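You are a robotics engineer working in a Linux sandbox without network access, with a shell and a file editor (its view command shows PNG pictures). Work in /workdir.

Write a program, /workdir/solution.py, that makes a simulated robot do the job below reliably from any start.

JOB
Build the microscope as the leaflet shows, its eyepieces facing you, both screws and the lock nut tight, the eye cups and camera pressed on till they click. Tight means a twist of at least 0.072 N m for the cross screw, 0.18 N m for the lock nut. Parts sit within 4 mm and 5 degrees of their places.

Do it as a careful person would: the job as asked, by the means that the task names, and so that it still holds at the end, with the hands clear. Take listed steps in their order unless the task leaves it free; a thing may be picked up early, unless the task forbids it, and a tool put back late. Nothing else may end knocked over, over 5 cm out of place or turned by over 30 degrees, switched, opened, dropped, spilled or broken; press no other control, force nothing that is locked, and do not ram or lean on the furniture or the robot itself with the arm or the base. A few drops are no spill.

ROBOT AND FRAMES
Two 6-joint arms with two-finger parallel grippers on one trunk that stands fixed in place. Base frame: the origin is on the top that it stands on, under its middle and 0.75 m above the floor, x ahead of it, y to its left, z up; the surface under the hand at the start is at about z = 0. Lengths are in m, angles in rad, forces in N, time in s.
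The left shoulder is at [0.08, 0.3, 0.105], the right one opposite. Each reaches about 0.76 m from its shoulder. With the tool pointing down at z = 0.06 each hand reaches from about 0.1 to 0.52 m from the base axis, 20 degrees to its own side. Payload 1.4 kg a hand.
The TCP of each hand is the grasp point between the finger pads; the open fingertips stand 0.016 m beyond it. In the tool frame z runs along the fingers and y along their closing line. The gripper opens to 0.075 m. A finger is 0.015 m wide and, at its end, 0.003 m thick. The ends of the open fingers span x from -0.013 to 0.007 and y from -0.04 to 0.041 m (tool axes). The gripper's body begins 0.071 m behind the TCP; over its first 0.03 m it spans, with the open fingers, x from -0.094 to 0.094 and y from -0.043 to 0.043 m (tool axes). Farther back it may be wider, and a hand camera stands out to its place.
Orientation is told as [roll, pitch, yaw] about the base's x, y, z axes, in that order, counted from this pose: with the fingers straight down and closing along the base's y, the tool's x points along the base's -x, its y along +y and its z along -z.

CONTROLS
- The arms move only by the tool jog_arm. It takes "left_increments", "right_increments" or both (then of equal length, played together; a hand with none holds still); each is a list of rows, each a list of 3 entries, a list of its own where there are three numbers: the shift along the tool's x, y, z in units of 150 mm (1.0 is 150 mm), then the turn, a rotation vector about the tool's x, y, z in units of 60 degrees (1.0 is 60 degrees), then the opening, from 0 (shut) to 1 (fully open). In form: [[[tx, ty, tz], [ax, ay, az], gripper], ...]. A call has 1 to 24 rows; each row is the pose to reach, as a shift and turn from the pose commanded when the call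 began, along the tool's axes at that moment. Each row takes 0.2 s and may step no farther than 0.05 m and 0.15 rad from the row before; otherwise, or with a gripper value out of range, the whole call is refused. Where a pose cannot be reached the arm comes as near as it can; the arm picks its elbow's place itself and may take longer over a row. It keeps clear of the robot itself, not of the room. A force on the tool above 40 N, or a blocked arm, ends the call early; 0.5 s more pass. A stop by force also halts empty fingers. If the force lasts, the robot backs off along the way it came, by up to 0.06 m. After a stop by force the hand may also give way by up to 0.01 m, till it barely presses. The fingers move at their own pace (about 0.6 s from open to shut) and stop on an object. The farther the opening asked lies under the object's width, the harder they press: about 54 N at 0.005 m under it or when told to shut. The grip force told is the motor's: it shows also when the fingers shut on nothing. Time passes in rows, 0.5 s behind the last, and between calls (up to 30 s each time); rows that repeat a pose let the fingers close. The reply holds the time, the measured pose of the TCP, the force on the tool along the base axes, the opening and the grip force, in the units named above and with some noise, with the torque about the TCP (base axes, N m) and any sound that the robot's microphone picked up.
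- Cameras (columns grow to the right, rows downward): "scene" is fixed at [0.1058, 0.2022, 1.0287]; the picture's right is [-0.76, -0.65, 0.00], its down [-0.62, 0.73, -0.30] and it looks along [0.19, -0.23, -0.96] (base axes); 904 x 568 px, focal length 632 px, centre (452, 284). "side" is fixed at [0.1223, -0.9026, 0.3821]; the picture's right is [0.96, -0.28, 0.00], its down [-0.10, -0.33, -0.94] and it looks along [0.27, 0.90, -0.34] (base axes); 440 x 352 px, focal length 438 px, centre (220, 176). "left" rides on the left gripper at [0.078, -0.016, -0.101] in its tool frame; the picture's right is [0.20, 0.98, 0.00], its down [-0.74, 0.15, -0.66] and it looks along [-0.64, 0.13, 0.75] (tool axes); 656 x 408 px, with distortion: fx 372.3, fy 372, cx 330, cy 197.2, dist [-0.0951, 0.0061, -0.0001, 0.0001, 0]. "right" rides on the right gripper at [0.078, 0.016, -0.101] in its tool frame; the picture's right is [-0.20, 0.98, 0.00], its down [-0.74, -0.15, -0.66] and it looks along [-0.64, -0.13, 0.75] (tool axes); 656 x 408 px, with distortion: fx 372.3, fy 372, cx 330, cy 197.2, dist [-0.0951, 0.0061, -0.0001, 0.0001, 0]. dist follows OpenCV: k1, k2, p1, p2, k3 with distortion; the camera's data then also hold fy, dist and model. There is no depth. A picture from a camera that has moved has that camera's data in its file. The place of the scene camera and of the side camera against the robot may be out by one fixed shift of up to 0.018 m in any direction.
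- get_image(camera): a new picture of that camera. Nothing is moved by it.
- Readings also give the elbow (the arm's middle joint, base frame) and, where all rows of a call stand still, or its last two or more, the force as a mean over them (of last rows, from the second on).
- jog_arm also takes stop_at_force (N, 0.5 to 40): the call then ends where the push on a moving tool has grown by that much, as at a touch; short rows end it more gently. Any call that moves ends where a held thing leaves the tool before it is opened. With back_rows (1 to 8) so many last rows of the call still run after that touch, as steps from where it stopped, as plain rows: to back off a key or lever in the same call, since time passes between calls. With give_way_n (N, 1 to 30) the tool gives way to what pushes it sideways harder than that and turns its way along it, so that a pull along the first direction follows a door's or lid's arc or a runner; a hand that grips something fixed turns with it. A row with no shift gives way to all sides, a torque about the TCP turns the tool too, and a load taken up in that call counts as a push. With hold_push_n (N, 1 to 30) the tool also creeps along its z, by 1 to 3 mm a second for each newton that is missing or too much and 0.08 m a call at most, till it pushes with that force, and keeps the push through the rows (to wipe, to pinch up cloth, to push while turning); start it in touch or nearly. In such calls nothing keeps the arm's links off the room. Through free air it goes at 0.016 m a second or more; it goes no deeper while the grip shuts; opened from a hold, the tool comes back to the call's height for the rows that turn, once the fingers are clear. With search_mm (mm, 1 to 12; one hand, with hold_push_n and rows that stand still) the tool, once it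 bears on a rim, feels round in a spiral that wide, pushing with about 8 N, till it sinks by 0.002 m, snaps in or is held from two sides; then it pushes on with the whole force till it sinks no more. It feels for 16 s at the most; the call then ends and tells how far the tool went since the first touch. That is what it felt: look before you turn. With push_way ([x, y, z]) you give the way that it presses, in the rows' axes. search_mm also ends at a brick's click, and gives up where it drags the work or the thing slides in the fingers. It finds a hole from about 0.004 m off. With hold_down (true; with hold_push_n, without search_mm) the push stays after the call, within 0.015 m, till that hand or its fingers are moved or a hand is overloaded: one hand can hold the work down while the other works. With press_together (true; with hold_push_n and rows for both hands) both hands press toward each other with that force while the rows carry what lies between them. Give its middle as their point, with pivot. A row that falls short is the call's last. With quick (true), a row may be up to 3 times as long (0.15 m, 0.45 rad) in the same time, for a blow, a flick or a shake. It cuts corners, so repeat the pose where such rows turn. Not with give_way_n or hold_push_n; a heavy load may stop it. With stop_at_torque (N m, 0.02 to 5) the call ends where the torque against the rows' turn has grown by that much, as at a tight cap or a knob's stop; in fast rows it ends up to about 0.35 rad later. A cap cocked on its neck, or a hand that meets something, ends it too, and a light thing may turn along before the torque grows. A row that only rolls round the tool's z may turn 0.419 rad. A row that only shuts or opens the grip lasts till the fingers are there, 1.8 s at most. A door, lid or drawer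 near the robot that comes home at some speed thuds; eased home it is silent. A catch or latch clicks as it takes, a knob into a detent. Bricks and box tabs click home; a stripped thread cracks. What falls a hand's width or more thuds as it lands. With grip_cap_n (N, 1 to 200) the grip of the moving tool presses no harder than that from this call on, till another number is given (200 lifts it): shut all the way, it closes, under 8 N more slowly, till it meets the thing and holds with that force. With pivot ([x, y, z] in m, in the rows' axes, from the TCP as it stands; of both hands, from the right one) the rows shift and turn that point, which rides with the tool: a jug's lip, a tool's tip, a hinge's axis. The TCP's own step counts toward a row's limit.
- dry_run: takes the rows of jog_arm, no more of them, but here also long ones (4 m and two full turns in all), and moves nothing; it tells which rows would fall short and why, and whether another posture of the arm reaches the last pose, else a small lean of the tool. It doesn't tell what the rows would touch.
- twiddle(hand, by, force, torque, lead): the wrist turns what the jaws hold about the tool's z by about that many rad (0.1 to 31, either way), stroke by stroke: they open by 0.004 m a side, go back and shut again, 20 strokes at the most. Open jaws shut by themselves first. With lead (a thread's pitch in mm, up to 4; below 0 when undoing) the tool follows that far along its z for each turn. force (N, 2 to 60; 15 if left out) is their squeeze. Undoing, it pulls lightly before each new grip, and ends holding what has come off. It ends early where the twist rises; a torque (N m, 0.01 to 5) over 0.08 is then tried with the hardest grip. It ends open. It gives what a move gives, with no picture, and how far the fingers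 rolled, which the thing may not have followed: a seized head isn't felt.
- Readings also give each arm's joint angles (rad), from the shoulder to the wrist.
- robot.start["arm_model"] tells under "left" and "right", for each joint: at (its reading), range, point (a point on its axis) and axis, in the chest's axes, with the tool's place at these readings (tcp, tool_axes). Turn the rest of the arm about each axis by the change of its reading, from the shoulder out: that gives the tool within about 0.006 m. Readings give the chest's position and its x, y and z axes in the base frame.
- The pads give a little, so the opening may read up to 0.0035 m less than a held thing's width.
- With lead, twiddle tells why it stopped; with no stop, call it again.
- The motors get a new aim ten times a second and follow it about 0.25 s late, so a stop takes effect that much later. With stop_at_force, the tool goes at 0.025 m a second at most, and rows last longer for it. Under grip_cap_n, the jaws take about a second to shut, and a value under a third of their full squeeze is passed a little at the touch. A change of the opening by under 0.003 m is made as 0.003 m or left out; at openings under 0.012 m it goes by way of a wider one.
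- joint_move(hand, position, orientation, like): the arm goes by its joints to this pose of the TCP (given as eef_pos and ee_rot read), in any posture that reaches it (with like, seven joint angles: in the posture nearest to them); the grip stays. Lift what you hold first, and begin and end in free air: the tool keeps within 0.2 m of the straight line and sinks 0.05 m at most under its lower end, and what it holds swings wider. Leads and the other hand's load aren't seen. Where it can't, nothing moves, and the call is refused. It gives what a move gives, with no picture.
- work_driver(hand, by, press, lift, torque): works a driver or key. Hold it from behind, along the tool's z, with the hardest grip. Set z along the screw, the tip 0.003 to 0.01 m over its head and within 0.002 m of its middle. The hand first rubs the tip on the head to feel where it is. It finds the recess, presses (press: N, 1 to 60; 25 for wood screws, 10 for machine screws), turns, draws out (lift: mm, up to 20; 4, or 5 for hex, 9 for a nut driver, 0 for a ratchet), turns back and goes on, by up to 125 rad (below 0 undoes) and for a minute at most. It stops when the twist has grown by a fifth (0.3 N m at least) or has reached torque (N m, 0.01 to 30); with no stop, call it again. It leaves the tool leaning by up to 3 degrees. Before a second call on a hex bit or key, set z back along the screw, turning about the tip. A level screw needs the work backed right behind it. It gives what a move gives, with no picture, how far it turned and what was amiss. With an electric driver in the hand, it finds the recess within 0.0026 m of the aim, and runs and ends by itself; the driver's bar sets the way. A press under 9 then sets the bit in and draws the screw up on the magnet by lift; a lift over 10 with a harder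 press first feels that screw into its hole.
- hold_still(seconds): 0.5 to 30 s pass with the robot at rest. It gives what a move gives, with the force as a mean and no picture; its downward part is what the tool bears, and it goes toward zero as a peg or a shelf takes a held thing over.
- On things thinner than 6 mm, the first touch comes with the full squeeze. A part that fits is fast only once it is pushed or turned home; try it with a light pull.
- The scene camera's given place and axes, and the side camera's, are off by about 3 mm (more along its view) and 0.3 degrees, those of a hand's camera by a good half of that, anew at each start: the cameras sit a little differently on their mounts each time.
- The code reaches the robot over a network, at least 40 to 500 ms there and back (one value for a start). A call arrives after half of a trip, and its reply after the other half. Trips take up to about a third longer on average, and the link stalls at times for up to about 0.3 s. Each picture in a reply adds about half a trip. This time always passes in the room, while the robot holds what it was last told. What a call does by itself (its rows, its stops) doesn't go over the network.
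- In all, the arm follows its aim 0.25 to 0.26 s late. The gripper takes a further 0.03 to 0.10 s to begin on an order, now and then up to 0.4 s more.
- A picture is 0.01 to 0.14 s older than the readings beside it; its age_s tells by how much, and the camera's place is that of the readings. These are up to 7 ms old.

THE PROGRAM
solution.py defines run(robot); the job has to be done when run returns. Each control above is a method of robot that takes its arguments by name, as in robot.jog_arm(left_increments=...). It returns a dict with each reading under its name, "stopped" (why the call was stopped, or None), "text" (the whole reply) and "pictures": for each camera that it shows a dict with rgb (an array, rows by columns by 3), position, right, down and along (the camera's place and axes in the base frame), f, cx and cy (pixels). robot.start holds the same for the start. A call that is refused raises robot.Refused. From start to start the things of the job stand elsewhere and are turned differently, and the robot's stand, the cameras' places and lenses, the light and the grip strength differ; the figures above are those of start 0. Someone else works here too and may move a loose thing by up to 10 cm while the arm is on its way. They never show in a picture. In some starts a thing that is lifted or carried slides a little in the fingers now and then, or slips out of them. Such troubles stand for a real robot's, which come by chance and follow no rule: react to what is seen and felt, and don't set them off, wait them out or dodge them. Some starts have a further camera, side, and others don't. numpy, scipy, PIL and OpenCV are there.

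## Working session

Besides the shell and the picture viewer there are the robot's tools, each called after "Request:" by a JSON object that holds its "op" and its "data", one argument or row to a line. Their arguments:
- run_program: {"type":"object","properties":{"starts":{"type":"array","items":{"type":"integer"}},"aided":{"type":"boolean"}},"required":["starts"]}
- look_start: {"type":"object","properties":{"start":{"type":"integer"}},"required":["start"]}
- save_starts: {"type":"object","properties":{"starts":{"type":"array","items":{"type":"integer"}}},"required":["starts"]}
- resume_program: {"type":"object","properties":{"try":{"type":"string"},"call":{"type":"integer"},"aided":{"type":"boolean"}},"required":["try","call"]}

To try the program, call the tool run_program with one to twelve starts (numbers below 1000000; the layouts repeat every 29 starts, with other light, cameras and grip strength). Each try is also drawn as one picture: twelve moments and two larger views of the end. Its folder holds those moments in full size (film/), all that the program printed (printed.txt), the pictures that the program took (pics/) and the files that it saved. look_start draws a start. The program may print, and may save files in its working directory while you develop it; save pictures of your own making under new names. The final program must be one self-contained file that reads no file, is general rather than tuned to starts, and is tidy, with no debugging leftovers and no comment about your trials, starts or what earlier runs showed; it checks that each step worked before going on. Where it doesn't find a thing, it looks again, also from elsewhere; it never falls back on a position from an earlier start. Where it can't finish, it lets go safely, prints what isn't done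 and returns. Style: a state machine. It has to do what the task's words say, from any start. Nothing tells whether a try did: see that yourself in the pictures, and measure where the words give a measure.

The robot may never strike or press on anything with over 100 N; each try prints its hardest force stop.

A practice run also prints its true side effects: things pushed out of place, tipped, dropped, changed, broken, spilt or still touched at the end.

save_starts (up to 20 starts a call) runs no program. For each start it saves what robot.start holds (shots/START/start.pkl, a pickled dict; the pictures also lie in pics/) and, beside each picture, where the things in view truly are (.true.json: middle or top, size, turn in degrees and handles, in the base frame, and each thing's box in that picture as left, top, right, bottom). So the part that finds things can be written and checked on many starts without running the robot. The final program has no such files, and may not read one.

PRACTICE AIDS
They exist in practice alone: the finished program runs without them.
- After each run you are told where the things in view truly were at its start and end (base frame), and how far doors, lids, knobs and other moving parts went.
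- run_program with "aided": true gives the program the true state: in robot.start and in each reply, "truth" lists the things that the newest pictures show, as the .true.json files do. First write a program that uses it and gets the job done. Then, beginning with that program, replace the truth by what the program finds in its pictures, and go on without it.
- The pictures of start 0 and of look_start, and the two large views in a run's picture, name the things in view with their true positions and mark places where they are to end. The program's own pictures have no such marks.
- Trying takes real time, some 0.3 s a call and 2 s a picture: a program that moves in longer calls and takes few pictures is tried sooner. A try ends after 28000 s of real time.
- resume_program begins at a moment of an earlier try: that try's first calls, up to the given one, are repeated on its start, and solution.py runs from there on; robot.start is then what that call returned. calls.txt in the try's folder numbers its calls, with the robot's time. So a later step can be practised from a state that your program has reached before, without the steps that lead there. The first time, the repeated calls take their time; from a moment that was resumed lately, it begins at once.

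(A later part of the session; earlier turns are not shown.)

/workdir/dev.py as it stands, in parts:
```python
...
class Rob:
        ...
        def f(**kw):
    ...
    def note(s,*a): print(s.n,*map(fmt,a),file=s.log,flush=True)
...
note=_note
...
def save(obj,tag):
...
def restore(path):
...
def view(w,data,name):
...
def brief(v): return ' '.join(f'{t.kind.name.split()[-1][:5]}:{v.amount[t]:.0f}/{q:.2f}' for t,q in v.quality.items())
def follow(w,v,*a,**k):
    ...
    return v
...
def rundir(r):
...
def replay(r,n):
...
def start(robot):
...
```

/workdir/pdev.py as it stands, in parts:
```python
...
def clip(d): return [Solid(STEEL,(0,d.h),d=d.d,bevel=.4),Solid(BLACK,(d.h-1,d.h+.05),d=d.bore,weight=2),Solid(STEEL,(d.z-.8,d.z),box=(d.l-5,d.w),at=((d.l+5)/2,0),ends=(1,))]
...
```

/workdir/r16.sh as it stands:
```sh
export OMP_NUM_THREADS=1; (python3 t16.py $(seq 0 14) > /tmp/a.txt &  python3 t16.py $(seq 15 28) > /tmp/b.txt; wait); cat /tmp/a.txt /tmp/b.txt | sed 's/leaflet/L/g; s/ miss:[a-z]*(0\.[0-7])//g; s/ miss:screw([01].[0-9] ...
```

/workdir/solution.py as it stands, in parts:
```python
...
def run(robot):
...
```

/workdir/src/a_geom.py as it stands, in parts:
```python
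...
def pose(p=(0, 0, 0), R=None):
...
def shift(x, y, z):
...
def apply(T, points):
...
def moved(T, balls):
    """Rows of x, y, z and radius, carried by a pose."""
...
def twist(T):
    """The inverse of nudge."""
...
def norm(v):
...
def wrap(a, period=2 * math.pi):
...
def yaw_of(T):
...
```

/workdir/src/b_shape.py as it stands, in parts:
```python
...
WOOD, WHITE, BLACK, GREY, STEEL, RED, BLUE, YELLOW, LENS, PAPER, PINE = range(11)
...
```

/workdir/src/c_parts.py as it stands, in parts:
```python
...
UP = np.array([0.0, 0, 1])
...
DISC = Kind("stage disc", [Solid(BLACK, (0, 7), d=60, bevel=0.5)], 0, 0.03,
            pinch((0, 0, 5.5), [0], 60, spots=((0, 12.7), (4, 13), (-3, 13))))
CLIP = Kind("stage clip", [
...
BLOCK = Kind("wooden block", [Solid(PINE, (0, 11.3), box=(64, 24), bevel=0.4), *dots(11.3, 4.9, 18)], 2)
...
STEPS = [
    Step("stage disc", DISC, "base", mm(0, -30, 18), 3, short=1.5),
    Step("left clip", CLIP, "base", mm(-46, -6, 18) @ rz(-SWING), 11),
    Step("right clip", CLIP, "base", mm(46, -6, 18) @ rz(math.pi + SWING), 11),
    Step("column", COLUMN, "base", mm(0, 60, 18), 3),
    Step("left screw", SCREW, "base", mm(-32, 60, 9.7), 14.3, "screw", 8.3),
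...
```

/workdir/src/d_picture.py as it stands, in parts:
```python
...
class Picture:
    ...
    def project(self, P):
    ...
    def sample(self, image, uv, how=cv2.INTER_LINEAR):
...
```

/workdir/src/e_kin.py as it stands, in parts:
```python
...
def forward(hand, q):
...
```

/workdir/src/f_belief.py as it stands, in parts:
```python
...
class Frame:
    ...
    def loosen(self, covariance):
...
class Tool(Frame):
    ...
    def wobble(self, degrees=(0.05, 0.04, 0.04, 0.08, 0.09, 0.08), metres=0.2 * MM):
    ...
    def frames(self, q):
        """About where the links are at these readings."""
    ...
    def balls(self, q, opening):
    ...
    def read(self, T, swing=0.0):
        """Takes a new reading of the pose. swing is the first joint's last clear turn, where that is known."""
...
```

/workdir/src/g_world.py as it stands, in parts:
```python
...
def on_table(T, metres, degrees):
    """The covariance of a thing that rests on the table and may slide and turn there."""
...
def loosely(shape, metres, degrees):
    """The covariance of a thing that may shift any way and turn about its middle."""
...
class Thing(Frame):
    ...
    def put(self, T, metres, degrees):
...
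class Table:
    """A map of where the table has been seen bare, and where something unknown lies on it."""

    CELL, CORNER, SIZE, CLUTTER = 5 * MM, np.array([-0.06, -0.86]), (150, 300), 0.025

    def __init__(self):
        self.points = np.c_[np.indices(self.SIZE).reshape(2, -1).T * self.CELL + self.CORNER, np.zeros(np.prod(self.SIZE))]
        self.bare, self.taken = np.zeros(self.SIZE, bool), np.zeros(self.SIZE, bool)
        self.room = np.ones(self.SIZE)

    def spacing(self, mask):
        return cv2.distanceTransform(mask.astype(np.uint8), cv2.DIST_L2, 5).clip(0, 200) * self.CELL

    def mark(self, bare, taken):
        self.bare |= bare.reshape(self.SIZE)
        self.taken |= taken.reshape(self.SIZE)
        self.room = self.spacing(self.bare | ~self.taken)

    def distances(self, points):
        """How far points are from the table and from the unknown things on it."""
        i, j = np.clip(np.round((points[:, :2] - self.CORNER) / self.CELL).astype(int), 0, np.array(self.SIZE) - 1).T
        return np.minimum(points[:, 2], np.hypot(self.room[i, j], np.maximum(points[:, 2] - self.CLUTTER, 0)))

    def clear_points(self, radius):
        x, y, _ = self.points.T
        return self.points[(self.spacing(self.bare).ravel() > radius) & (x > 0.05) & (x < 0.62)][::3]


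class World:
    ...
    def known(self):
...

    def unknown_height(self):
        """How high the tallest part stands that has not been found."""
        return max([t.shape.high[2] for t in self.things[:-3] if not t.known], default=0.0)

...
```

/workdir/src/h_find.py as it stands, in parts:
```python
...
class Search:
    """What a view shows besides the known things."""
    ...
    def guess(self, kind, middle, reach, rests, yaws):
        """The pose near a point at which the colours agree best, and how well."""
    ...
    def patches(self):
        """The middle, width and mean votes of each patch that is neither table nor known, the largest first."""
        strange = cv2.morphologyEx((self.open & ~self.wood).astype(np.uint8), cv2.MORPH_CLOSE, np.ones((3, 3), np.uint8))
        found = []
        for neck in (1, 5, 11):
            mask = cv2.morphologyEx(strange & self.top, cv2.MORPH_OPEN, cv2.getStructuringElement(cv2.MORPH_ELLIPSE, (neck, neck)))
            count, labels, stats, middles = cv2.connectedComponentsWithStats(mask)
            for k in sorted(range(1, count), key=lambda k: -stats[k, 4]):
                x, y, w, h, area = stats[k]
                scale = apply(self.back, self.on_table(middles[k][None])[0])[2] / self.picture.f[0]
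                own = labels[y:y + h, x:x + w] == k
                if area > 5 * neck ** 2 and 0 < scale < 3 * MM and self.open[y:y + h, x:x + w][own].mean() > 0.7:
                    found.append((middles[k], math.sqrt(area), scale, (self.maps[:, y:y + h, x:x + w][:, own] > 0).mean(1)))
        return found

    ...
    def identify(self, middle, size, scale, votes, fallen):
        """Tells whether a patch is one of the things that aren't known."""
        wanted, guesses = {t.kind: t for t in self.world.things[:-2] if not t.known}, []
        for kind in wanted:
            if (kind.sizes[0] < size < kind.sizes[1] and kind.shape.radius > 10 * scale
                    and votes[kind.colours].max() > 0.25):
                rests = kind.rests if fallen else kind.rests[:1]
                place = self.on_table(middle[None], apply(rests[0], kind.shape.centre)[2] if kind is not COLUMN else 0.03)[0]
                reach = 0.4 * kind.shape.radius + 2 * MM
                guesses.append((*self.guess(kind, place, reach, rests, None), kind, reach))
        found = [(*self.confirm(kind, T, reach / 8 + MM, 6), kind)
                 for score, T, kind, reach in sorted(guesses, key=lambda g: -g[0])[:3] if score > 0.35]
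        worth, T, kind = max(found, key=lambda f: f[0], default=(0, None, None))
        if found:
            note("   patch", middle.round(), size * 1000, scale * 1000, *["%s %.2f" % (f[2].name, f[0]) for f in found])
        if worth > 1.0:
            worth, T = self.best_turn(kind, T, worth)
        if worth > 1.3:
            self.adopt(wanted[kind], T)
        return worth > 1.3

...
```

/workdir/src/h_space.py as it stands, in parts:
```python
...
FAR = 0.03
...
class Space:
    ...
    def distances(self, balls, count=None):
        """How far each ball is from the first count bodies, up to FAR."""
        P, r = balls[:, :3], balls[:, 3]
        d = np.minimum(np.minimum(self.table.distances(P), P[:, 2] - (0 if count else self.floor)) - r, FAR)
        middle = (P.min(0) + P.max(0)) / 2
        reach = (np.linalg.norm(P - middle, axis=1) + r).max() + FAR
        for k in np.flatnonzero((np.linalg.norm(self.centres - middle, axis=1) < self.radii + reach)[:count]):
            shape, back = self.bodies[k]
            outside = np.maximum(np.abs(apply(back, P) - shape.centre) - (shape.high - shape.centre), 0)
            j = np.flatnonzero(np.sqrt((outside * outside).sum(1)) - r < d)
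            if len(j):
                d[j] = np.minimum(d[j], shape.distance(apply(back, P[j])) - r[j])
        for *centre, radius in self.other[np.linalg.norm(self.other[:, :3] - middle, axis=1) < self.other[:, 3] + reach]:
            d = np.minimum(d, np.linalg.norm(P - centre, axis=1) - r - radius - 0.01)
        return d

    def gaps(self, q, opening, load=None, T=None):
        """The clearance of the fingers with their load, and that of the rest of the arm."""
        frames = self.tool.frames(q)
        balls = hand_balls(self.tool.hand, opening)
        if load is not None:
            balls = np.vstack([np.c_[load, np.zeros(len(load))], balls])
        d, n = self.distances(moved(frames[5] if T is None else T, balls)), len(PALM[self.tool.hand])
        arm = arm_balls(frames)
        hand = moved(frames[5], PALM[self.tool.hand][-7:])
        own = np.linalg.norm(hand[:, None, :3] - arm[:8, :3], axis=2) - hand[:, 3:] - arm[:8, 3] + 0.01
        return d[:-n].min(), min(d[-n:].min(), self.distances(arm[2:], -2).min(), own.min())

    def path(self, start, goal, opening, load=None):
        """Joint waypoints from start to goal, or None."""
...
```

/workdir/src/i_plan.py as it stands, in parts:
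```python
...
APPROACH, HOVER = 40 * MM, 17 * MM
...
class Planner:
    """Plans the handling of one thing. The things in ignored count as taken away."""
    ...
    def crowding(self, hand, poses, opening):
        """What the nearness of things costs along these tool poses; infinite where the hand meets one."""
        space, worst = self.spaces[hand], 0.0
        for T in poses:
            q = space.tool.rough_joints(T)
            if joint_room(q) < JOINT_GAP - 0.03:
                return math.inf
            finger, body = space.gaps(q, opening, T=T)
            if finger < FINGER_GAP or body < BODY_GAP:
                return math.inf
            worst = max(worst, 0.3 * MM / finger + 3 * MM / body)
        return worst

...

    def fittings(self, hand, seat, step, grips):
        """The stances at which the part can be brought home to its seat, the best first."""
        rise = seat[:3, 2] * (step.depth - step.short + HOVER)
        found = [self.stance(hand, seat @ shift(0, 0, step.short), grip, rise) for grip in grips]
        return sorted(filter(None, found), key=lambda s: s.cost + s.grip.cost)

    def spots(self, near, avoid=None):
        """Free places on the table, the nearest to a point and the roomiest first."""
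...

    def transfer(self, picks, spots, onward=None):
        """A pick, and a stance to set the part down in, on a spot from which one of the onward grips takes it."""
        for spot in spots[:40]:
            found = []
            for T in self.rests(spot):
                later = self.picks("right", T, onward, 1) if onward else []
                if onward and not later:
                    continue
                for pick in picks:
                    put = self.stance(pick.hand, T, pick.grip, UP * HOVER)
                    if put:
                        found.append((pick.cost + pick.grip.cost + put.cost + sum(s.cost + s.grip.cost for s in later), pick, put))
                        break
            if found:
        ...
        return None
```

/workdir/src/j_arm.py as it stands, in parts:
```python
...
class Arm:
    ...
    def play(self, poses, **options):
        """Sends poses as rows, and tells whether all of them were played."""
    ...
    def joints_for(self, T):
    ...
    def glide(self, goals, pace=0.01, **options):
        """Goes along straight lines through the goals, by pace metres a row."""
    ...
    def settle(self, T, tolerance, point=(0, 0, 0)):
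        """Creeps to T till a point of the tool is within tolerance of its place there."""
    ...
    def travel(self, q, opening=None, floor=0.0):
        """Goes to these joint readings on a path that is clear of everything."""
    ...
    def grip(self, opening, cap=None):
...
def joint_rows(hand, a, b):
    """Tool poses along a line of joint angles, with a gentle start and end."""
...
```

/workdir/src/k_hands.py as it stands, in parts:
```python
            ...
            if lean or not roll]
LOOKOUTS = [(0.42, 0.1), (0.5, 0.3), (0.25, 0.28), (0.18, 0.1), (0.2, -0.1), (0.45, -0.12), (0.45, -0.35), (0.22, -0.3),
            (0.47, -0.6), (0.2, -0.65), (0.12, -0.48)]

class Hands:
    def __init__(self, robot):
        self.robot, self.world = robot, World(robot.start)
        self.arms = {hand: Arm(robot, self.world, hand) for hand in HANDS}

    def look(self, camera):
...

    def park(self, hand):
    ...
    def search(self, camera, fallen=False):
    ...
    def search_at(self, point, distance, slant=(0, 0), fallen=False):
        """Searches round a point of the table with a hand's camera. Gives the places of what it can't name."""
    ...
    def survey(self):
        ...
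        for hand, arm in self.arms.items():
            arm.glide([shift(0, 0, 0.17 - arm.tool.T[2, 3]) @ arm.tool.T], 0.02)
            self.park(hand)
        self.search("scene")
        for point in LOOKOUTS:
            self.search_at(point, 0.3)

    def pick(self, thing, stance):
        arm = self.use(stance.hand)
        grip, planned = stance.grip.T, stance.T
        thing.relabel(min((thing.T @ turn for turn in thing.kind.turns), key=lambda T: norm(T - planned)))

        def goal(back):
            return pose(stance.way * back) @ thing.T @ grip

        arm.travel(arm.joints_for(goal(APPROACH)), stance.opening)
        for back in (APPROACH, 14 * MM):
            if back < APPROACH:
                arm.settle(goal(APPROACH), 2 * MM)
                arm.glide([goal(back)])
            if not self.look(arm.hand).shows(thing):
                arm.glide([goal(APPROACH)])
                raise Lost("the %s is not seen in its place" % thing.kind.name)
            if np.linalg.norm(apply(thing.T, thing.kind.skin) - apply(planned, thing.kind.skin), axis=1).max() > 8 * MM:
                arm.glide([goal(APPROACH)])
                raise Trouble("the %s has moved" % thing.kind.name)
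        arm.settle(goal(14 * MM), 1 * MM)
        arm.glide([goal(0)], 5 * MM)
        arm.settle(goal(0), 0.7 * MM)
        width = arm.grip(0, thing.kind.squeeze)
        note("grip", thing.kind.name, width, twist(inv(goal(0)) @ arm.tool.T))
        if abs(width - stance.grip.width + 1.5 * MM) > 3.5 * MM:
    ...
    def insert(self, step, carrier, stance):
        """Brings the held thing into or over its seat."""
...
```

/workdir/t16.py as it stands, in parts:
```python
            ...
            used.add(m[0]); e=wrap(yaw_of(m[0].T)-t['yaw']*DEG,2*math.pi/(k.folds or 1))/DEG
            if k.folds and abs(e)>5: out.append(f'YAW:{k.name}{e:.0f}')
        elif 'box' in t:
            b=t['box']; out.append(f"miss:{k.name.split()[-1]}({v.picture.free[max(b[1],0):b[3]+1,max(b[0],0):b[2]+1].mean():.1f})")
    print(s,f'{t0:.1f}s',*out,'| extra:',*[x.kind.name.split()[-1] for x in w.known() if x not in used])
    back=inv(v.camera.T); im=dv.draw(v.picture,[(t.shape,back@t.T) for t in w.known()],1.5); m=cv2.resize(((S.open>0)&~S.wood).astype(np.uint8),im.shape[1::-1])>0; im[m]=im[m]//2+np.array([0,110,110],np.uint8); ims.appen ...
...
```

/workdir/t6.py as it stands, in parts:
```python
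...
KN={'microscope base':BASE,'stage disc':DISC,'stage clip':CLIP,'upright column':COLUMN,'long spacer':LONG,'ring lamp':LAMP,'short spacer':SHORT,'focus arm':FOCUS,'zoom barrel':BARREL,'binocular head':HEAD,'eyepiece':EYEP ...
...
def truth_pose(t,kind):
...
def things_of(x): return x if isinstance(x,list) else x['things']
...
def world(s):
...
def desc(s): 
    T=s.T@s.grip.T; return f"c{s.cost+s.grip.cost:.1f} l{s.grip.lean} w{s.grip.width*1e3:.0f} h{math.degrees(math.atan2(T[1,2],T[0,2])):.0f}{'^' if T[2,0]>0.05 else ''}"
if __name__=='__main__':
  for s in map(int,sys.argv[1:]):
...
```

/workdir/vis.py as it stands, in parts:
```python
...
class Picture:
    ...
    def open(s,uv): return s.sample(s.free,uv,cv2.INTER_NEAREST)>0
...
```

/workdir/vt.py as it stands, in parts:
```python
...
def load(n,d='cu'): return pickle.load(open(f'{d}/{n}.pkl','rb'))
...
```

Request:
{"op": "run_program", "data": {
  "starts": [0,1,2,17]
}}

```text
start 0: the program ran to its end; ended at 0 s after 0 calls; force stops 0; side effects: none; picture: runs/015_start0/film.png
truly, at the start (base frame, m): microscope base middle [0.333, -0.063, 0.015], turned -89.0 degrees; stage disc middle [0.175, 0.202, 0.004], turned 153.0 degrees; stage clip middle [0.501, -0.084, 0.009], turned -89.0 degrees; stage clip middle [0.136, 0.104, 0.009], turned 96.0 degrees; upright column middle [0.575, 0.214, 0.089], turned 10.0 degrees; long spacer middle [0.452, 0.286, 0.035], turned -13.0 degrees; ring lamp middle [0.392, 0.11, 0.01], turned 180.0 degrees; short spacer middle [0.544, 0.324, 0.01], turned -137.0 degrees; focus arm middle [0.324, 0.249, 0.025], turned -104.0 degrees; zoom barrel middle [0.485, -0.23, 0.051], turned -99.0 degrees; binocular head middle [0.423, -0.344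, 0.031], turned 11.0 degrees; eyepiece middle [0.55, -0.415, 0.022], turned -94.0 degrees; eyepiece middle [0.31, -0.38, 0.022], turned 139.0 degrees; camera tube middle [0.364, -0.206, 0.021], turned -98.0 degrees; cross screw middle [0.206, -0.11, 0.004], turned 32.0 degrees; cross screw middle [0.258, -0.312, 0.004], turned -133.0 degrees
truly, at the end (base frame, m): microscope base middle [0.333, -0.063, 0.015], turned -89.0 degrees; stage disc middle [0.175, 0.202, 0.004], turned 153.0 degrees; stage clip middle [0.501, -0.084, 0.009], turned -89.0 degrees; stage clip middle [0.136, 0.104, 0.009], turned 96.0 degrees; upright column middle [0.575, 0.214, 0.089], turned 10.0 degrees; long spacer middle [0.452, 0.286, 0.035], turned -13.0 degrees; ring lamp middle [0.392, 0.11, 0.01], turned 180.0 degrees; short spacer middle [0.544, 0.324, 0.01], turned -137.0 degrees; focus arm middle [0.324, 0.249, 0.025], turned -104.0 degrees; zoom barrel middle [0.485, -0.23, 0.051], turned -99.0 degrees; binocular head middle [0.423, -0.344, 0.031], turned 11.0 degrees; eyepiece middle [0.55, -0.415, 0.022], turned -94.0 degrees; eyepiece middle [0.31, -0.38, 0.022], turned 139.0 degrees; camera tube middle [0.364, -0.206, 0.021], turned -98.0 degrees; cross screw middle [0.206, -0.11, 0.004], turned 32.0 degrees; cross screw middle [0.258, -0.312, 0.004], turned -133.0 degrees

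start 1: the program ran to its end; ended at 14 s after 2 calls; force stops 0; side effects: none; picture: runs/015_start1/film.png
truly, at the start (base frame, m): microscope base middle [0.361, -0.376, 0.015], turned -92.0 degrees; stage disc middle [0.166, -0.244, 0.004], turned 85.0 degrees; stage clip middle [0.087, -0.442, 0.009], turned -126.0 degrees; stage clip middle [0.15, -0.45, 0.009], turned 165.0 degrees; upright column middle [0.607, -0.025, 0.089], turned -122.0 degrees; long spacer middle [0.137, -0.125, 0.035], turned 121.0 degrees; ring lamp middle [0.422, -0.201, 0.01], turned 177.0 degrees; short spacer middle [0.478, -0.041, 0.01], turned 79.0 degrees; focus arm middle [0.253, -0.194, 0.025], turned -179.0 degrees; zoom barrel middle [0.471, -0.511, 0.051], turned 90.0 degrees; binocular head middle [0.546, -0.698, 0.031], turned 175.0 degrees; eyepiece middle [0.214, -0.631, 0.022], turned -93.0 degrees; eyepiece middle [0.41, -0.546, 0.022], turned -99.0 degrees; camera tube middle [0.3, -0.55, 0.021], turned 162.0 degrees; cross screw middle [0.517, -0.628, 0.004], turned 10.0 degrees; cross screw middle [0.31, -0.627, 0.004], turned 24.0 degrees
truly, at the end (base frame, m): microscope base middle [0.361, -0.376, 0.015], turned -92.0 degrees; stage disc middle [0.166, -0.244, 0.004], turned 85.0 degrees; stage clip middle [0.087, -0.442, 0.009], turned -126.0 degrees; stage clip middle [0.15, -0.45, 0.009], turned 165.0 degrees; upright column middle [0.607, -0.025, 0.089], turned -122.0 degrees; long spacer middle [0.137, -0.125, 0.035], turned 121.0 degrees; ring lamp middle [0.422, -0.201, 0.01], turned 177.0 degrees; short spacer middle [0.478, -0.041, 0.01], turned 79.0 degrees; focus arm middle [0.253, -0.194, 0.025], turned -179.0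 degrees; zoom barrel middle [0.471, -0.511, 0.051], turned 90.0 degrees; binocular head middle [0.546, -0.698, 0.031], turned 175.0 degrees; eyepiece middle [0.214, -0.631, 0.022], turned -93.0 degrees; eyepiece middle [0.41, -0.546, 0.022], turned -99.0 degrees; camera tube middle [0.3, -0.55, 0.021], turned 162.0 degrees; cross screw middle [0.517, -0.628, 0.004], turned 10.0 degrees; cross screw middle [0.31, -0.627, 0.004], turned 24.0 degrees

start 2: the program ran to its end; ended at 0 s after 0 calls; force stops 0; side effects: none; picture: runs/015_start2/film.png
truly, at the start (base frame, m): microscope base middle [0.368, -0.154, 0.015], turned -90.0 degrees; stage disc middle [0.139, -0.192, 0.004], turned 52.0 degrees; stage clip middle [0.283, -0.38, 0.009], turned 93.0 degrees; stage clip middle [0.242, -0.088, 0.009], turned 93.0 degrees; upright column middle [0.488, 0.021, 0.089], turned -89.0 degrees; long spacer middle [0.51, 0.161, 0.035], turned -71.0 degrees; ring lamp middle [0.401, 0.033, 0.01], turned -178.0 degrees; short spacer middle [0.38, 0.152, 0.01], turned -95.0 degrees; focus arm middle [0.282, 0.158, 0.025], turned 14.0 degrees; zoom barrel middle [0.473, -0.301, 0.051], turned -84.0 degrees; binocular head middle [0.498, -0.427, 0.031], turned -102.0 degrees; eyepiece middle [0.341, -0.317, 0.022], turned 136.0 degrees; eyepiece middle [0.373, -0.395, 0.022], turned -120.0 degrees; camera tube middle [0.24, -0.398, 0.021], turned 77.0 degrees; cross screw middle [0.234, -0.167, 0.004], turned 56.0 degrees; cross screw middle [0.184, -0.072, 0.004], turned 97.0 degrees
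truly, at the end (base frame, m): microscope base middle [0.368, -0.154, 0.015], turned -90.0 degrees; stage disc middle [0.139, -0.192, 0.004], turned 52.0 degrees; stage clip middle [0.283, -0.38, 0.009], turned 93.0 degrees; stage clip middle [0.242, -0.088, 0.009], turned 93.0 degrees; upright column middle [0.488, 0.021, 0.089], turned -89.0 degrees; long spacer middle [0.51, 0.161, 0.035], turned -71.0 degrees; ring lamp middle [0.401, 0.033, 0.01], turned -178.0 degrees; short spacer middle [0.38, 0.152, 0.01], turned -95.0 degrees; focus arm middle [0.282, 0.158, 0.025], turned 14.0 degrees; zoom barrel middle [0.473, -0.301, 0.051], turned -84.0 degrees; binocular head middle [0.498, -0.427, 0.031], turned -102.0 degrees; eyepiece middle [0.341, -0.317, 0.022], turned 136.0 degrees; eyepiece middle [0.373, -0.395, 0.022], turned -120.0 degrees; camera tube middle [0.24, -0.398, 0.021], turned 77.0 degrees; cross screw middle [0.234, -0.167, 0.004], turned 56.0 degrees; cross screw middle [0.184, -0.072, 0.004], turned 97.0 degrees

start 17: the program ran to its end; ended at 13 s after 2 calls; force stops 0; side effects: none; picture: runs/015_start17/film.png
truly, at the start (base frame, m): microscope base middle [0.362, -0.49, 0.015], turned -90.0 degrees; stage disc middle [0.196, -0.291, 0.004], turned 1.0 degrees; stage clip middle [0.2, -0.362, 0.009], turned -134.0 degrees; stage clip middle [0.222, -0.464, 0.009], turned -84.0 degrees; upright column middle [0.475, -0.218, 0.089], turned 0.0 degrees; long spacer middle [0.649, -0.213, 0.035], turned -177.0 degrees; ring lamp middle [0.394, -0.325, 0.01], turned -108.0 degrees; short spacer middle [0.517, -0.131, 0.01], turned -118.0 degrees; focus arm middle [0.359, -0.138, 0.025], turned -99.0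 degrees; zoom barrel middle [0.478, -0.63, 0.051], turned -84.0 degrees; binocular head middle [0.466, -0.745, 0.031], turned -90.0 degrees; eyepiece middle [0.387, -0.645, 0.022], turned -65.0 degrees; eyepiece middle [0.086, -0.589, 0.022], turned -127.0 degrees; camera tube middle [0.157, -0.62, 0.021], turned -101.0 degrees; cross screw middle [0.296, -0.599, 0.004], turned 142.0 degrees; cross screw middle [0.497, -0.56, 0.004], turned -43.0 degrees
truly, at the end (base frame, m): microscope base middle [0.362, -0.49, 0.015], turned -90.0 degrees; stage disc middle [0.196, -0.291, 0.004], turned 1.0 degrees; stage clip middle [0.2, -0.362, 0.009], turned -134.0 degrees; stage clip middle [0.222, -0.464, 0.009], turned -84.0 degrees; upright column middle [0.475, -0.218, 0.089], turned 0.0 degrees; long spacer middle [0.649, -0.213, 0.035], turned -177.0 degrees; ring lamp middle [0.394, -0.325, 0.01], turned -108.0 degrees; short spacer middle [0.517, -0.131, 0.01], turned -118.0 degrees; focus arm middle [0.359, -0.138, 0.025], turned -99.0 degrees; zoom barrel middle [0.478, -0.63, 0.051], turned -84.0 degrees; binocular head middle [0.466, -0.745, 0.031], turned -90.0 degrees; eyepiece middle [0.387, -0.645, 0.022], turned -65.0 degrees; eyepiece middle [0.086, -0.589, 0.022], turned -127.0 degrees; camera tube middle [0.157, -0.62, 0.021], turned -101.0 degrees; lock nut middle [0.168, -0.219, 0.009], turned -15.0 degrees; eye cup middle [0.434, -0.828, 0.008], turned 101.0 degrees
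```

```bash
cd /workdir; for s in 0 1 2 17; do echo "== $s"; tail -n 4 runs/015_start$s/log.txt | cut -c1-220; done
```

```text
== 0
  File "/workdir/src/j_arm.py", line 54, in joints_for
    raise Trouble("the %s arm does not reach" % self.hand)
j_arm.Trouble: the right arm does not reach

== 1
  File "/workdir/src/j_arm.py", line 54, in joints_for
    raise Trouble("the %s arm does not reach" % self.hand)
j_arm.Trouble: the left arm does not reach

== 2
  File "/workdir/src/j_arm.py", line 54, in joints_for
    raise Trouble("the %s arm does not reach" % self.hand)
j_arm.Trouble: the right arm does not reach

== 17
  File "/workdir/src/j_arm.py", line 54, in joints_for
    raise Trouble("the %s arm does not reach" % self.hand)
j_arm.Trouble: the left arm does not reach
```

```bash
cd /workdir; python3 - <<'E'
p='src/k_hands.py'; s=open(p).read()
s=s.replace("            arm.glide([shift(0, 0, 0.17 - arm.tool.T[2, 3]) @ arm.tool.T], 0.02)\n","            arm.play(joint_rows(hand, arm.tool.q, arm.tool.q - (0, 0.4, 0, 0, 0, 0)))\n")
open(p,'w').write(s)
E
```

```text
(no output)
```

Request:
{"op": "run_program", "data": {
  "starts": [0,17]
}}

```text
start 0: the program ran to its end; ended at 76 s after 30 calls; force stops 0; side effects: none; picture: runs/016_start0/film.png
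truly, at the start (base frame, m): microscope base middle [0.333, -0.063, 0.015], turned -89.0 degrees; stage disc middle [0.175, 0.202, 0.004], turned 153.0 degrees; stage clip middle [0.501, -0.084, 0.009], turned -89.0 degrees; stage clip middle [0.136, 0.104, 0.009], turned 96.0 degrees; upright column middle [0.575, 0.214, 0.089], turned 10.0 degrees; long spacer middle [0.452, 0.286, 0.035], turned -13.0 degrees; ring lamp middle [0.392, 0.11, 0.01], turned 180.0 degrees; short spacer middle [0.544, 0.324, 0.01], turned -137.0 degrees; focus arm middle [0.324, 0.249, 0.025], turned -104.0 degrees; zoom barrel middle [0.485, -0.23, 0.051], turned -99.0 degrees; binocular head middle [0.423, -0.344, 0.031], turned 11.0 degrees; eyepiece middle [0.55, -0.415, 0.022], turned -94.0 degrees; eyepiece middle [0.31, -0.38, 0.022], turned 139.0 degrees; camera tube middle [0.364, -0.206, 0.021], turned -98.0 degrees; cross screw middle [0.206, -0.11, 0.004], turned 32.0 degrees; cross screw middle [0.258, -0.312, 0.004], turned -133.0 degrees
truly, at the end (base frame, m): microscope base middle [0.333, -0.063, 0.015], turned -89.0 degrees; stage disc middle [0.175, 0.202, 0.004], turned 153.0 degrees; stage clip middle [0.501, -0.084, 0.009], turned -89.0 degrees; stage clip middle [0.136, 0.104, 0.009], turned 96.0 degrees; upright column middle [0.575, 0.214, 0.089], turned 10.0 degrees; long spacer middle [0.452, 0.286, 0.035], turned -13.0 degrees; ring lamp middle [0.392, 0.11, 0.01], turned 180.0 degrees; short spacer middle [0.544, 0.324, 0.01], turned -137.0 degrees; focus arm middle [0.324, 0.249, 0.025], turned -104.0 degrees; zoom barrel middle [0.485, -0.23, 0.051], turned -99.0 degrees; binocular head middle [0.423, -0.344, 0.031], turned 11.0 degrees; eyepiece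 middle [0.55, -0.415, 0.022], turned -94.0 degrees; eyepiece middle [0.31, -0.38, 0.022], turned 139.0 degrees; camera tube middle [0.364, -0.206, 0.021], turned -98.0 degrees; cross screw middle [0.206, -0.11, 0.004], turned 32.0 degrees; cross screw middle [0.258, -0.312, 0.004], turned -133.0 degrees

start 17: the program ran to its end; ended at 76 s after 30 calls; force stops 0; side effects: none; picture: runs/016_start17/film.png
truly, at the start (base frame, m): microscope base middle [0.362, -0.49, 0.015], turned -90.0 degrees; stage disc middle [0.196, -0.291, 0.004], turned 1.0 degrees; stage clip middle [0.2, -0.362, 0.009], turned -134.0 degrees; stage clip middle [0.222, -0.464, 0.009], turned -84.0 degrees; upright column middle [0.475, -0.218, 0.089], turned 0.0 degrees; long spacer middle [0.649, -0.213, 0.035], turned -177.0 degrees; ring lamp middle [0.394, -0.325, 0.01], turned -108.0 degrees; short spacer middle [0.517, -0.131, 0.01], turned -118.0 degrees; focus arm middle [0.359, -0.138, 0.025], turned -99.0 degrees; zoom barrel middle [0.478, -0.63, 0.051], turned -84.0 degrees; binocular head middle [0.466, -0.745, 0.031], turned -90.0 degrees; eyepiece middle [0.387, -0.645, 0.022], turned -65.0 degrees; eyepiece middle [0.086, -0.589, 0.022], turned -127.0 degrees; camera tube middle [0.157, -0.62, 0.021], turned -101.0 degrees; cross screw middle [0.296, -0.599, 0.004], turned 142.0 degrees; cross screw middle [0.497, -0.56, 0.004], turned -43.0 degrees
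truly, at the end (base frame, m): microscope base middle [0.362, -0.49, 0.015], turned -90.0 degrees; stage disc middle [0.196, -0.291, 0.004], turned 1.0 degrees; stage clip middle [0.2, -0.362, 0.009], turned -134.0 degrees; stage clip middle [0.222, -0.464, 0.009], turned -84.0 degrees; upright column middle [0.475, -0.218, 0.089], turned 0.0 degrees; long spacer middle [0.649, -0.213, 0.035], turned -177.0 degrees; ring lamp middle [0.394, -0.325, 0.01], turned -108.0 degrees; short spacer middle [0.517, -0.131, 0.01], turned -118.0 degrees; focus arm middle [0.359, -0.138, 0.025], turned -99.0 degrees; zoom barrel middle [0.428, -0.61, 0.051], turned -87.0 degrees; binocular head middle [0.466, -0.745, 0.031], turned -90.0 degrees; eyepiece middle [0.387, -0.645, 0.022], turned -65.0 degrees; eyepiece middle [0.086, -0.589, 0.022], turned -127.0 degrees; camera tube middle [0.157, -0.62, 0.021], turned -101.0 degrees; lock nut middle [0.168, -0.219, 0.009], turned -15.0 degrees; eye cup middle [0.434, -0.828, 0.008], turned 101.0 degrees
```

```bash
cd /workdir; cat > t18.py <<'E'
# replay a run's survey with the present code, compare with truth: t18.py RUN_START... [-v]
from dev import *
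import g_world,h_find,glob
V='-v' in sys.argv
if not V: g_world.note=h_find.note=lambda *a:0
def survey(r,upto=40):
    s=int(r.split('_')[1]); st=pickle.load(open(f'shots/{s%29}/start.pkl','rb')); ns=[os.path.basename(f)[:-2] for f in glob.glob(rundir(r)+'/o/*.z')]
    ns=['scene','right','left']+sorted([n for n in ns if n.isdigit() and int(n)<=upto],key=int); w=None
    for n in ns:
        w0,d,name=replay(r,n)
        if w is None: st=dict(st,pictures={'scene':d}); w=World(st)
        for h in HANDS:
            t,t0=w.tools[h],w0.tools[h]; t.read(forward(h,t0.q)); t.slack,t.width=t0.slack,t0.width
        v=w.follow(w.view(d,name))
        if V: print('--',n,name,brief(v))
        S=Search(w,v); S.run()
    return w,s
def compare(w,s):
    tr=things_of(json.load(open(f'shots/{s%29}/pics/000_scene.true.json'))); out=[]; used=set(); mid=lambda t:apply(t.T,t.shape.centre)[:2]; E=[]
    for t in tr:
        k=KN.get(t['name'])
        if not k: continue
        m=[x for x in w.known() if x.kind is k and norm(mid(x)-t['centre'][:2])<.02]
        if m:
            used.add(m[0]); e=wrap(yaw_of(m[0].T)-yaw_of(truth_pose(t,k)),2*math.pi/(k.folds or 1))/DEG; E.append(mid(m[0])-t['centre'][:2])
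            if (k.folds or k is SCREW) and abs(e)>5: out.append(f'YAW:{k.name}{e:.0f}')
        else: out.append(f"off:{k.name}{t['centre'][:2]}")
    E=np.array(E)*1e3
    print(s,'err',E.mean(0).round(1),E.std(0).round(1),*out,'| unknown:',*[x.kind.name for x in w.things if not x.known],'| extra:',*[x.kind.name+str(mid(x).round(2)) for x in w.known() if x not in used and x.kind not in(NUT,CUP,CAMERA,BLOCK,LEAFLET)])
if __name__=='__main__':
    for r in sys.argv[1:]:
        if r[0]!='-': t0=time.time(); compare(*survey(r)); print('   %.0fs'%(time.time()-t0))
E
export OMP_NUM_THREADS=1; python3 t18.py 16_0 & python3 t18.py 16_17; wait; grep -v patch runs/016_start17/log.txt | cut -c1-200
```

```text
0 err [-4.6  3.2] [1.8 1.8] | unknown: | extra:
   12s
17 err [-8.7  7.7] [1.  0.9] YAW:long spacer5 off:screw[0.296, -0.599] | unknown: eye cup eye cup wooden block | extra: screw[0.28 0.52]
   15s
0   look 
0    leaflet 1 1.778 [0.521 0.29] 0.2417
0    leaflet 0.9429 1.843 [0.522 -0.488] -0.08436
0   nudged leaflet 0.678 0.9461 [2.5 4.4 0.0|0.0 -0.0 0.8]
0   look base:283/0.87 lamp:228/0.93 barre:16/0.93 space:13/0.83 leafl:37/0.95 disc:10/0.98
0   look leafl:61/0.82
5   look base:135/0.92 lamp:157/0.77 arm:116/0.86 head:109/0.89 barre:76/0.89 colum:58/0.81 camer:45/0.93 disc:30/0.99 space:29/0.95 clip:14/0.81 clip:14/0.84 leafl:239/0.74 leafl:234/0.78
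7   look leafl:30/0.89
9   look leafl:39/0.94
11   look 
13   look 
18   look arm:76/0.86 disc:19/0.97 colum:7/0.32
20   nudged ring lamp 0.2156 0.8366 [-2.6 -2.2 -0.0|-0.0 0.0 -0.5]
20   look arm:378/0.69 colum:188/0.75 disc:54/0.86 space:38/0.81 lamp:22/0.84
20    review focus arm 1.624 1.674
22   nudged ring lamp 0.162 0.685 [3.4 2.3 -0.5|-0.1 -0.1 0.3]
22   look base:155/0.76 lamp:336/0.68 arm:299/0.67 colum:101/0.76 barre:65/0.61 leafl:52/0.48
22    review ring lamp 1.5 1.55
24   look base:317/0.81 lamp:335/0.85 disc:91/0.92 nut:53/0.93 clip:49/0.82 clip:41/0.72 tube:7/0.86
24    review stage disc 1.914 1.964
24    review lock nut 1.919 1.969
26   nudged leaflet 0.4458 0.922 [-5.3 -7.2 0.1|0.0 -0.0 -0.1]
26   look base:300/0.89 barre:296/0.84 camer:91/0.76 eyepi:80/0.66 head:60/0.82 clip:46/0.87 screw:22/0.51 leafl:54/0.92
26    review zoom barrel 1.64 1.69
26    review camera 1.295 1.345
26    review eyepiece 1.406 1.456
28   look base:222/0.71 tube:80/0.79 clip:50/0.73 clip:48/0.72 disc:9/0.98
30   look base:38/0.89 lamp:110/0.89 disc:78/0.97 eyepi:77/0.71 clip:56/0.92 clip:52/0.84 nut:46/0.97 tube:37/0.69
30 == checkpoint surveyed t=76
30 missing eye cup eye cup wooden block
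```

```bash
cd /workdir; python3 ov.py 16_17 22 26 28 30 -s 1.0 >/dev/null
```

```text
(no output)
```

View /workdir/v/a.png

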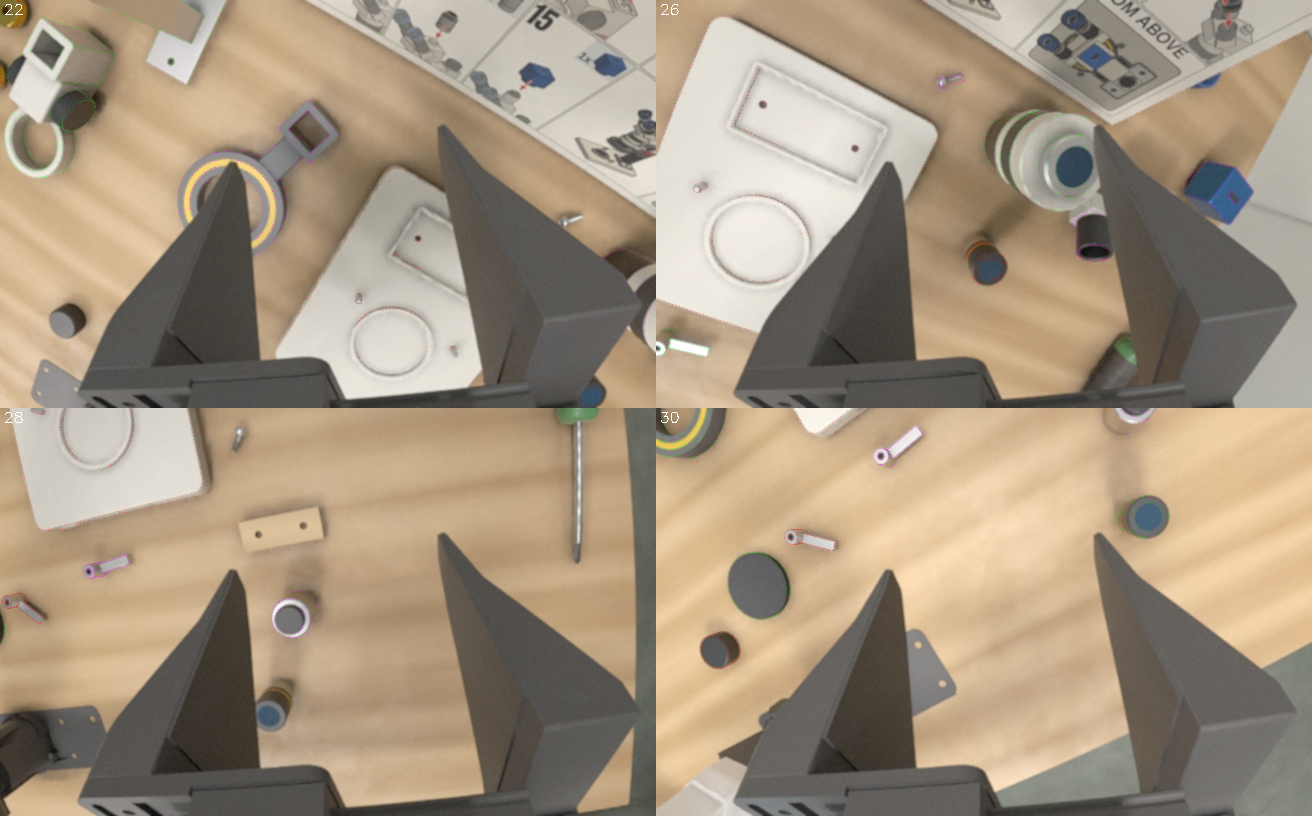

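```bash
cd /workdir; python3 - <<'E'
p='src/h_find.py'; s=open(p).read()
s=s.replace('''                guesses.append((*self.guess(kind, place, reach, rests, None), kind, reach))
''','''                guesses.append((*self.guess(kind, place, reach, rests, None), kind, reach))
        if BLOCK in wanted and size < 8 * MM and scale < 1.5 * MM and votes[2 * BLACK] > 0.25:
            x, y, _ = self.on_table(middle[None], BLOCK.shape.high[2])[0]
            poses = [shift(x, y, 0) @ rz(a * DEG) @ mm(18, 0, 0) for a in range(0, 360, 6)]
            T = min(poses, key=lambda T: self.picture.sample(self.picture.image, self.picture.project(apply(self.back @ T, [(0.018, 0, 0.011)]))).sum())
            guesses.append((1.0, T, BLOCK, 4 * MM))
''')
s=s.replace('''                if area > 5 * neck ** 2 and 0 < scale < 3 * MM and self.open[y:y + h, x:x + w][own].mean() > 0.7:''','''                if (area > 5 * neck ** 2 and 0 < scale < 3 * MM and self.world.may_hold(place)
                        and self.open[y:y + h, x:x + w][own].mean() > 0.7):''')
s=s.replace('''                scale = apply(self.back, self.on_table(middles[k][None])[0])[2] / self.picture.f[0]
''','''                place = self.on_table(middles[k][None])[0]
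                scale = apply(self.back, place)[2] / self.picture.f[0]
''')
open(p,'w').write(s)
p='src/g_world.py'; s=open(p).read()
s=s.replace('''    def unknown_height(self):''','''    def may_hold(self, place):
        """Whether a place is near enough to the base for a part of its kit to lie there."""
        return abs(place[1] - self.base.T[1, 3]) < 0.52 if self.base.known else place[1] < 0.45

    def unknown_height(self):''')
s=s.replace("(150, 300), 0.025","(160, 300), 0.028").replace("np.array([-0.06, -0.86])","np.array([-0.06, -0.9])")
open(p,'w').write(s)
p='src/h_space.py'; s=open(p).read()
s=s.replace("d = np.minimum(np.minimum(self.table.distances(P), P[:, 2] - (0 if count else self.floor)) - r, FAR)","d = np.minimum(self.table.distances(P) - r, FAR)")
s=s.replace('''"""The clearance of the fingers with their load, and that of the rest of the arm."""''','''"""The clearance of the fingers with their load, that of the rest of the arm, and the height over the floor."""''')
s=s.replace('''        d, n = self.distances(moved(frames[5] if T is None else T, balls)), len(PALM[self.tool.hand])
''','''        balls = moved(frames[5] if T is None else T, balls)
        d, n = self.distances(balls), len(PALM[self.tool.hand])
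''')
s=s.replace("own.min())\n","own.min()), (balls[:, 2] - balls[:, 3]).min() - self.floor\n")
open(p,'w').write(s)
p='src/i_plan.py'; s=open(p).read()
s=s.replace("finger, body = space.gaps","finger, body, _ = space.gaps")
open(p,'w').write(s)
p='src/k_hands.py'; s=open(p).read()
a=s.index('LOOKOUTS = '); b=s.index('\n\nclass Hands')
s=s[:a]+'LOOKOUTS = np.array([(0.5, 0.3), (0.2, 0.3), (0.18, 0.1), (0.45, 0.1), (0.47, -0.12), (0.17, -0.1), (0.18, -0.29), (0.48, -0.3)])\n'+s[b:]
s=s.replace('''        self.search("scene")
        for point in LOOKOUTS:
            self.search_at(point, 0.3)
''','''        self.search("scene")
        self.find([self.world.base], np.array([0.35, -0.3]))
        for point in self.lookouts():
            self.search_at(point, 0.3)
        self.find(self.world.things[:-3], self.world.base.T[:2, 3])

    def lookouts(self):
        base = self.world.base
        return np.clip(LOOKOUTS + (0, base.T[1, 3] if base.known else -0.25), -0.75, 0.6)

    def find(self, things, near):
        """Searches round a place, then wherever something unnamed lies, from new sides till the things are found."""
        for distance, slant in ((0.26, (0, 0)), (0.2, (0.5, -0.4)), (0.24, (0.3, 0.7))):
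            if all(thing.known for thing in things):
                return
            strangers, seen = self.search_at(near, distance, slant, True), [near]
            if not all(thing.known for thing in things):
                for hand in HANDS:
                    self.park(hand)
                strangers += self.search("scene", True)
            while not all(thing.known for thing in things):
                places = [(norm(p[:2] - near) + cost, p[:2]) for group, cost in ((strangers, 0), (self.lookouts(), 0.3)) for p in group
                          if min(norm(p[:2] - other) for other in seen) > 0.07 and p[0] < 0.7]
                if not places:
                    break
                seen.append(min(places, key=lambda place: place[0])[1])
                strangers += self.search_at(seen[-1], distance, slant, True)
''')
open(p,'w').write(s)
E
export OMP_NUM_THREADS=1; python3 t18.py 16_0 & python3 t18.py 16_17; wait
cat > exp2.py <<'E'
import sys; sys.path.insert(0,'/workdir')
from dev import *
import traceback
def fetch(H,step,carrier):
    w=H.world
    for attempt in range(6):
        things=[t for t in w.things if t.kind is step.kind and t.parent is None]
        thing=max(things,key=lambda t:t.known)
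        if not thing.known: H.find([thing],thing.T[:2,3])
        P=Planner(w,thing); F=P.fittings('right',carrier.T@step.seat,step,P.grips)
        note('fittings',len(F),*[desc(f) for f in F[:3]])
        picks=P.picks('right',thing.T,[f.grip for f in F],6)
        try:
            if picks:
                cost={f.grip:f for f in F}; p=min(picks,key=lambda p:p.cost+p.grip.cost+cost[p.grip].cost)
                note('pick',desc(p),'fit',desc(cost[p.grip])); H.pick(thing,p); return cost[p.grip]
            for hand in HANDS:
                picks=P.picks(hand,thing.T,P.grips,6)
                plan=picks and P.transfer(picks,P.spots((thing.T[:3,3]+w.base.T[:3,3])/2),[f.grip for f in F])
                if plan: break
            note('transfer',hand,desc(plan[0]),desc(plan[1]),plan[1].T[:2,3])
            H.pick(thing,plan[0]); H.put(plan[1])
        except Lost as e: note('lost',e); thing.known=False
        except Trouble as e: note('trouble',e)
def main(robot,resume,body):
    rob=start(robot)
    try: body(rob,*(restore(f'/workdir/runs/{resume[0]}/ck/{resume[1]}.pkl') if resume else ()))
    except Exception: note(traceback.format_exc())
E
cat > solution.py <<'E'
import sys; sys.path.insert(0,'/workdir')
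from exp2 import *
def body(rob):
    H=Hands(rob); w=H.world; H.survey(); built={'base':w.base}; save((H,built,None),'surveyed')
    note('missing',*[t.kind.name for t in w.things if not t.known])
    st=fetch(H,STEPS[0],w.base); save((H,built,st),'held')
    arm=H.arms['right']; thing=arm.held; step=STEPS[0]; carrier=w.base
    seat=step.seat@min(thing.kind.turns,key=lambda turn:norm(carrier.T@step.seat@turn-st.T))
    goal=lambda h,x=0,y=0: carrier.T@seat@mm(x,y,0)@shift(0,0,h)@inv(thing.local)
    off=lambda: twist(inv(carrier.T@seat)@thing.T)
    arm.travel(arm.joints_for(goal(step.depth+HOVER))); H.look('right')
    for x,y in [(0,0),(1,0),(0,1.5),(-2,0),(0,-3),(0,0)]:
        arm.glide([goal(step.depth+4*MM,x,y)],5*MM); H.look('right'); arm.settle(goal(step.depth+3*MM,x,y),.4*MM,thing.local[:3,3])
        note('hover',x,y,off(),'tip',apply(inv(carrier.T)@arm.tool.T,(0,0,.016))[2]-.021,arm.force); t=rob.t
        way=arm.aim[:3,:3].T@-(carrier.T@seat)[:3,2]
        arm.play([arm.aim]*2,hold_push_n=6,search_mm=4,push_way=way.tolist()); note('after',off(),arm.force,rob.t-t)
        arm.tool.loosen(25*arm.tool.wobble()); thing.loosen(loosely(thing.shape,.5*MM,1)); H.look('right'); note('seen',off())
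        arm.aim,arm.lead=arm.told,np.zeros(6)
        arm.glide([pose(UP*10*MM)@arm.tool.T],4*MM); arm.tool.loosen(25*arm.tool.wobble())
def run(robot): main(robot,None,body)
E
sed -i 's/pinch((0, 0, 5.5), \[0\], 60, spots=((0, 12.7), (4, 13), (-3, 13))))/pinch((0, 0, 5.5), [0], 60, spots=((0, 13.7), (4, 14), (-3, 14))))/' src/c_parts.py
```

```text
0 err [-4.6  3.2] [1.8 1.8] | unknown: | extra:
   14s
17 err [-8.8  7.8] [1.  1.1] YAW:long spacer5 YAW:screw7 | unknown: eye cup eye cup | extra:
   15s
```

Request:
{"op": "run_program", "data": {
  "starts": [1]
}}

```text
start 1: the program ran to its end; ended at 249 s after 152 calls; force stops 0; side effects: none; picture: runs/017_start1/film.png
truly, at the start (base frame, m): microscope base middle [0.361, -0.376, 0.015], turned -92.0 degrees; stage disc middle [0.166, -0.244, 0.004], turned 85.0 degrees; stage clip middle [0.087, -0.442, 0.009], turned -126.0 degrees; stage clip middle [0.15, -0.45, 0.009], turned 165.0 degrees; upright column middle [0.607, -0.025, 0.089], turned -122.0 degrees; long spacer middle [0.137, -0.125, 0.035], turned 121.0 degrees; ring lamp middle [0.422, -0.201, 0.01], turned 177.0 degrees; short spacer middle [0.478, -0.041, 0.01], turned 79.0 degrees; focus arm middle [0.253, -0.194, 0.025], turned -179.0 degrees; zoom barrel middle [0.471, -0.511, 0.051], turned 90.0 degrees; binocular head middle [0.546, -0.698, 0.031], turned 175.0 degrees; eyepiece middle [0.214, -0.631, 0.022], turned -93.0 degrees; eyepiece middle [0.41, -0.546, 0.022], turned -99.0 degrees; camera tube middle [0.3, -0.55, 0.021], turned 162.0 degrees; cross screw middle [0.517, -0.628, 0.004], turned 10.0 degrees; cross screw middle [0.31, -0.627, 0.004], turned 24.0 degrees
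truly, at the end (base frame, m): microscope base middle [0.361, -0.376, 0.015], turned -92.0 degrees; stage disc middle [0.348, -0.237, 0.004], turned 100.0 degrees; stage clip middle [0.087, -0.442, 0.009], turned -126.0 degrees; stage clip middle [0.15, -0.45, 0.009], turned 165.0 degrees; upright column middle [0.607, -0.025, 0.089], turned -122.0 degrees; long spacer middle [0.137, -0.125, 0.035], turned 121.0 degrees; ring lamp middle [0.422, -0.201, 0.01], turned 177.0 degrees; short spacer middle [0.478, -0.041, 0.01], turned 79.0 degrees; focus arm middle [0.253, -0.194, 0.025], turned -179.0 degrees; zoom barrel middle [0.471, -0.511, 0.051], turned 90.0 degrees; binocular head middle [0.546, -0.698, 0.031], turned 175.0 degrees; eyepiece middle [0.214, -0.631, 0.022], turned -93.0 degrees; eyepiece middle [0.41, -0.546, 0.022], turned -99.0 degrees; camera tube middle [0.3, -0.55, 0.021], turned 162.0 degrees; cross screw middle [0.517, -0.628, 0.004], turned 10.0 degrees; cross screw middle [0.31, -0.627, 0.004], turned 24.0 degrees
```

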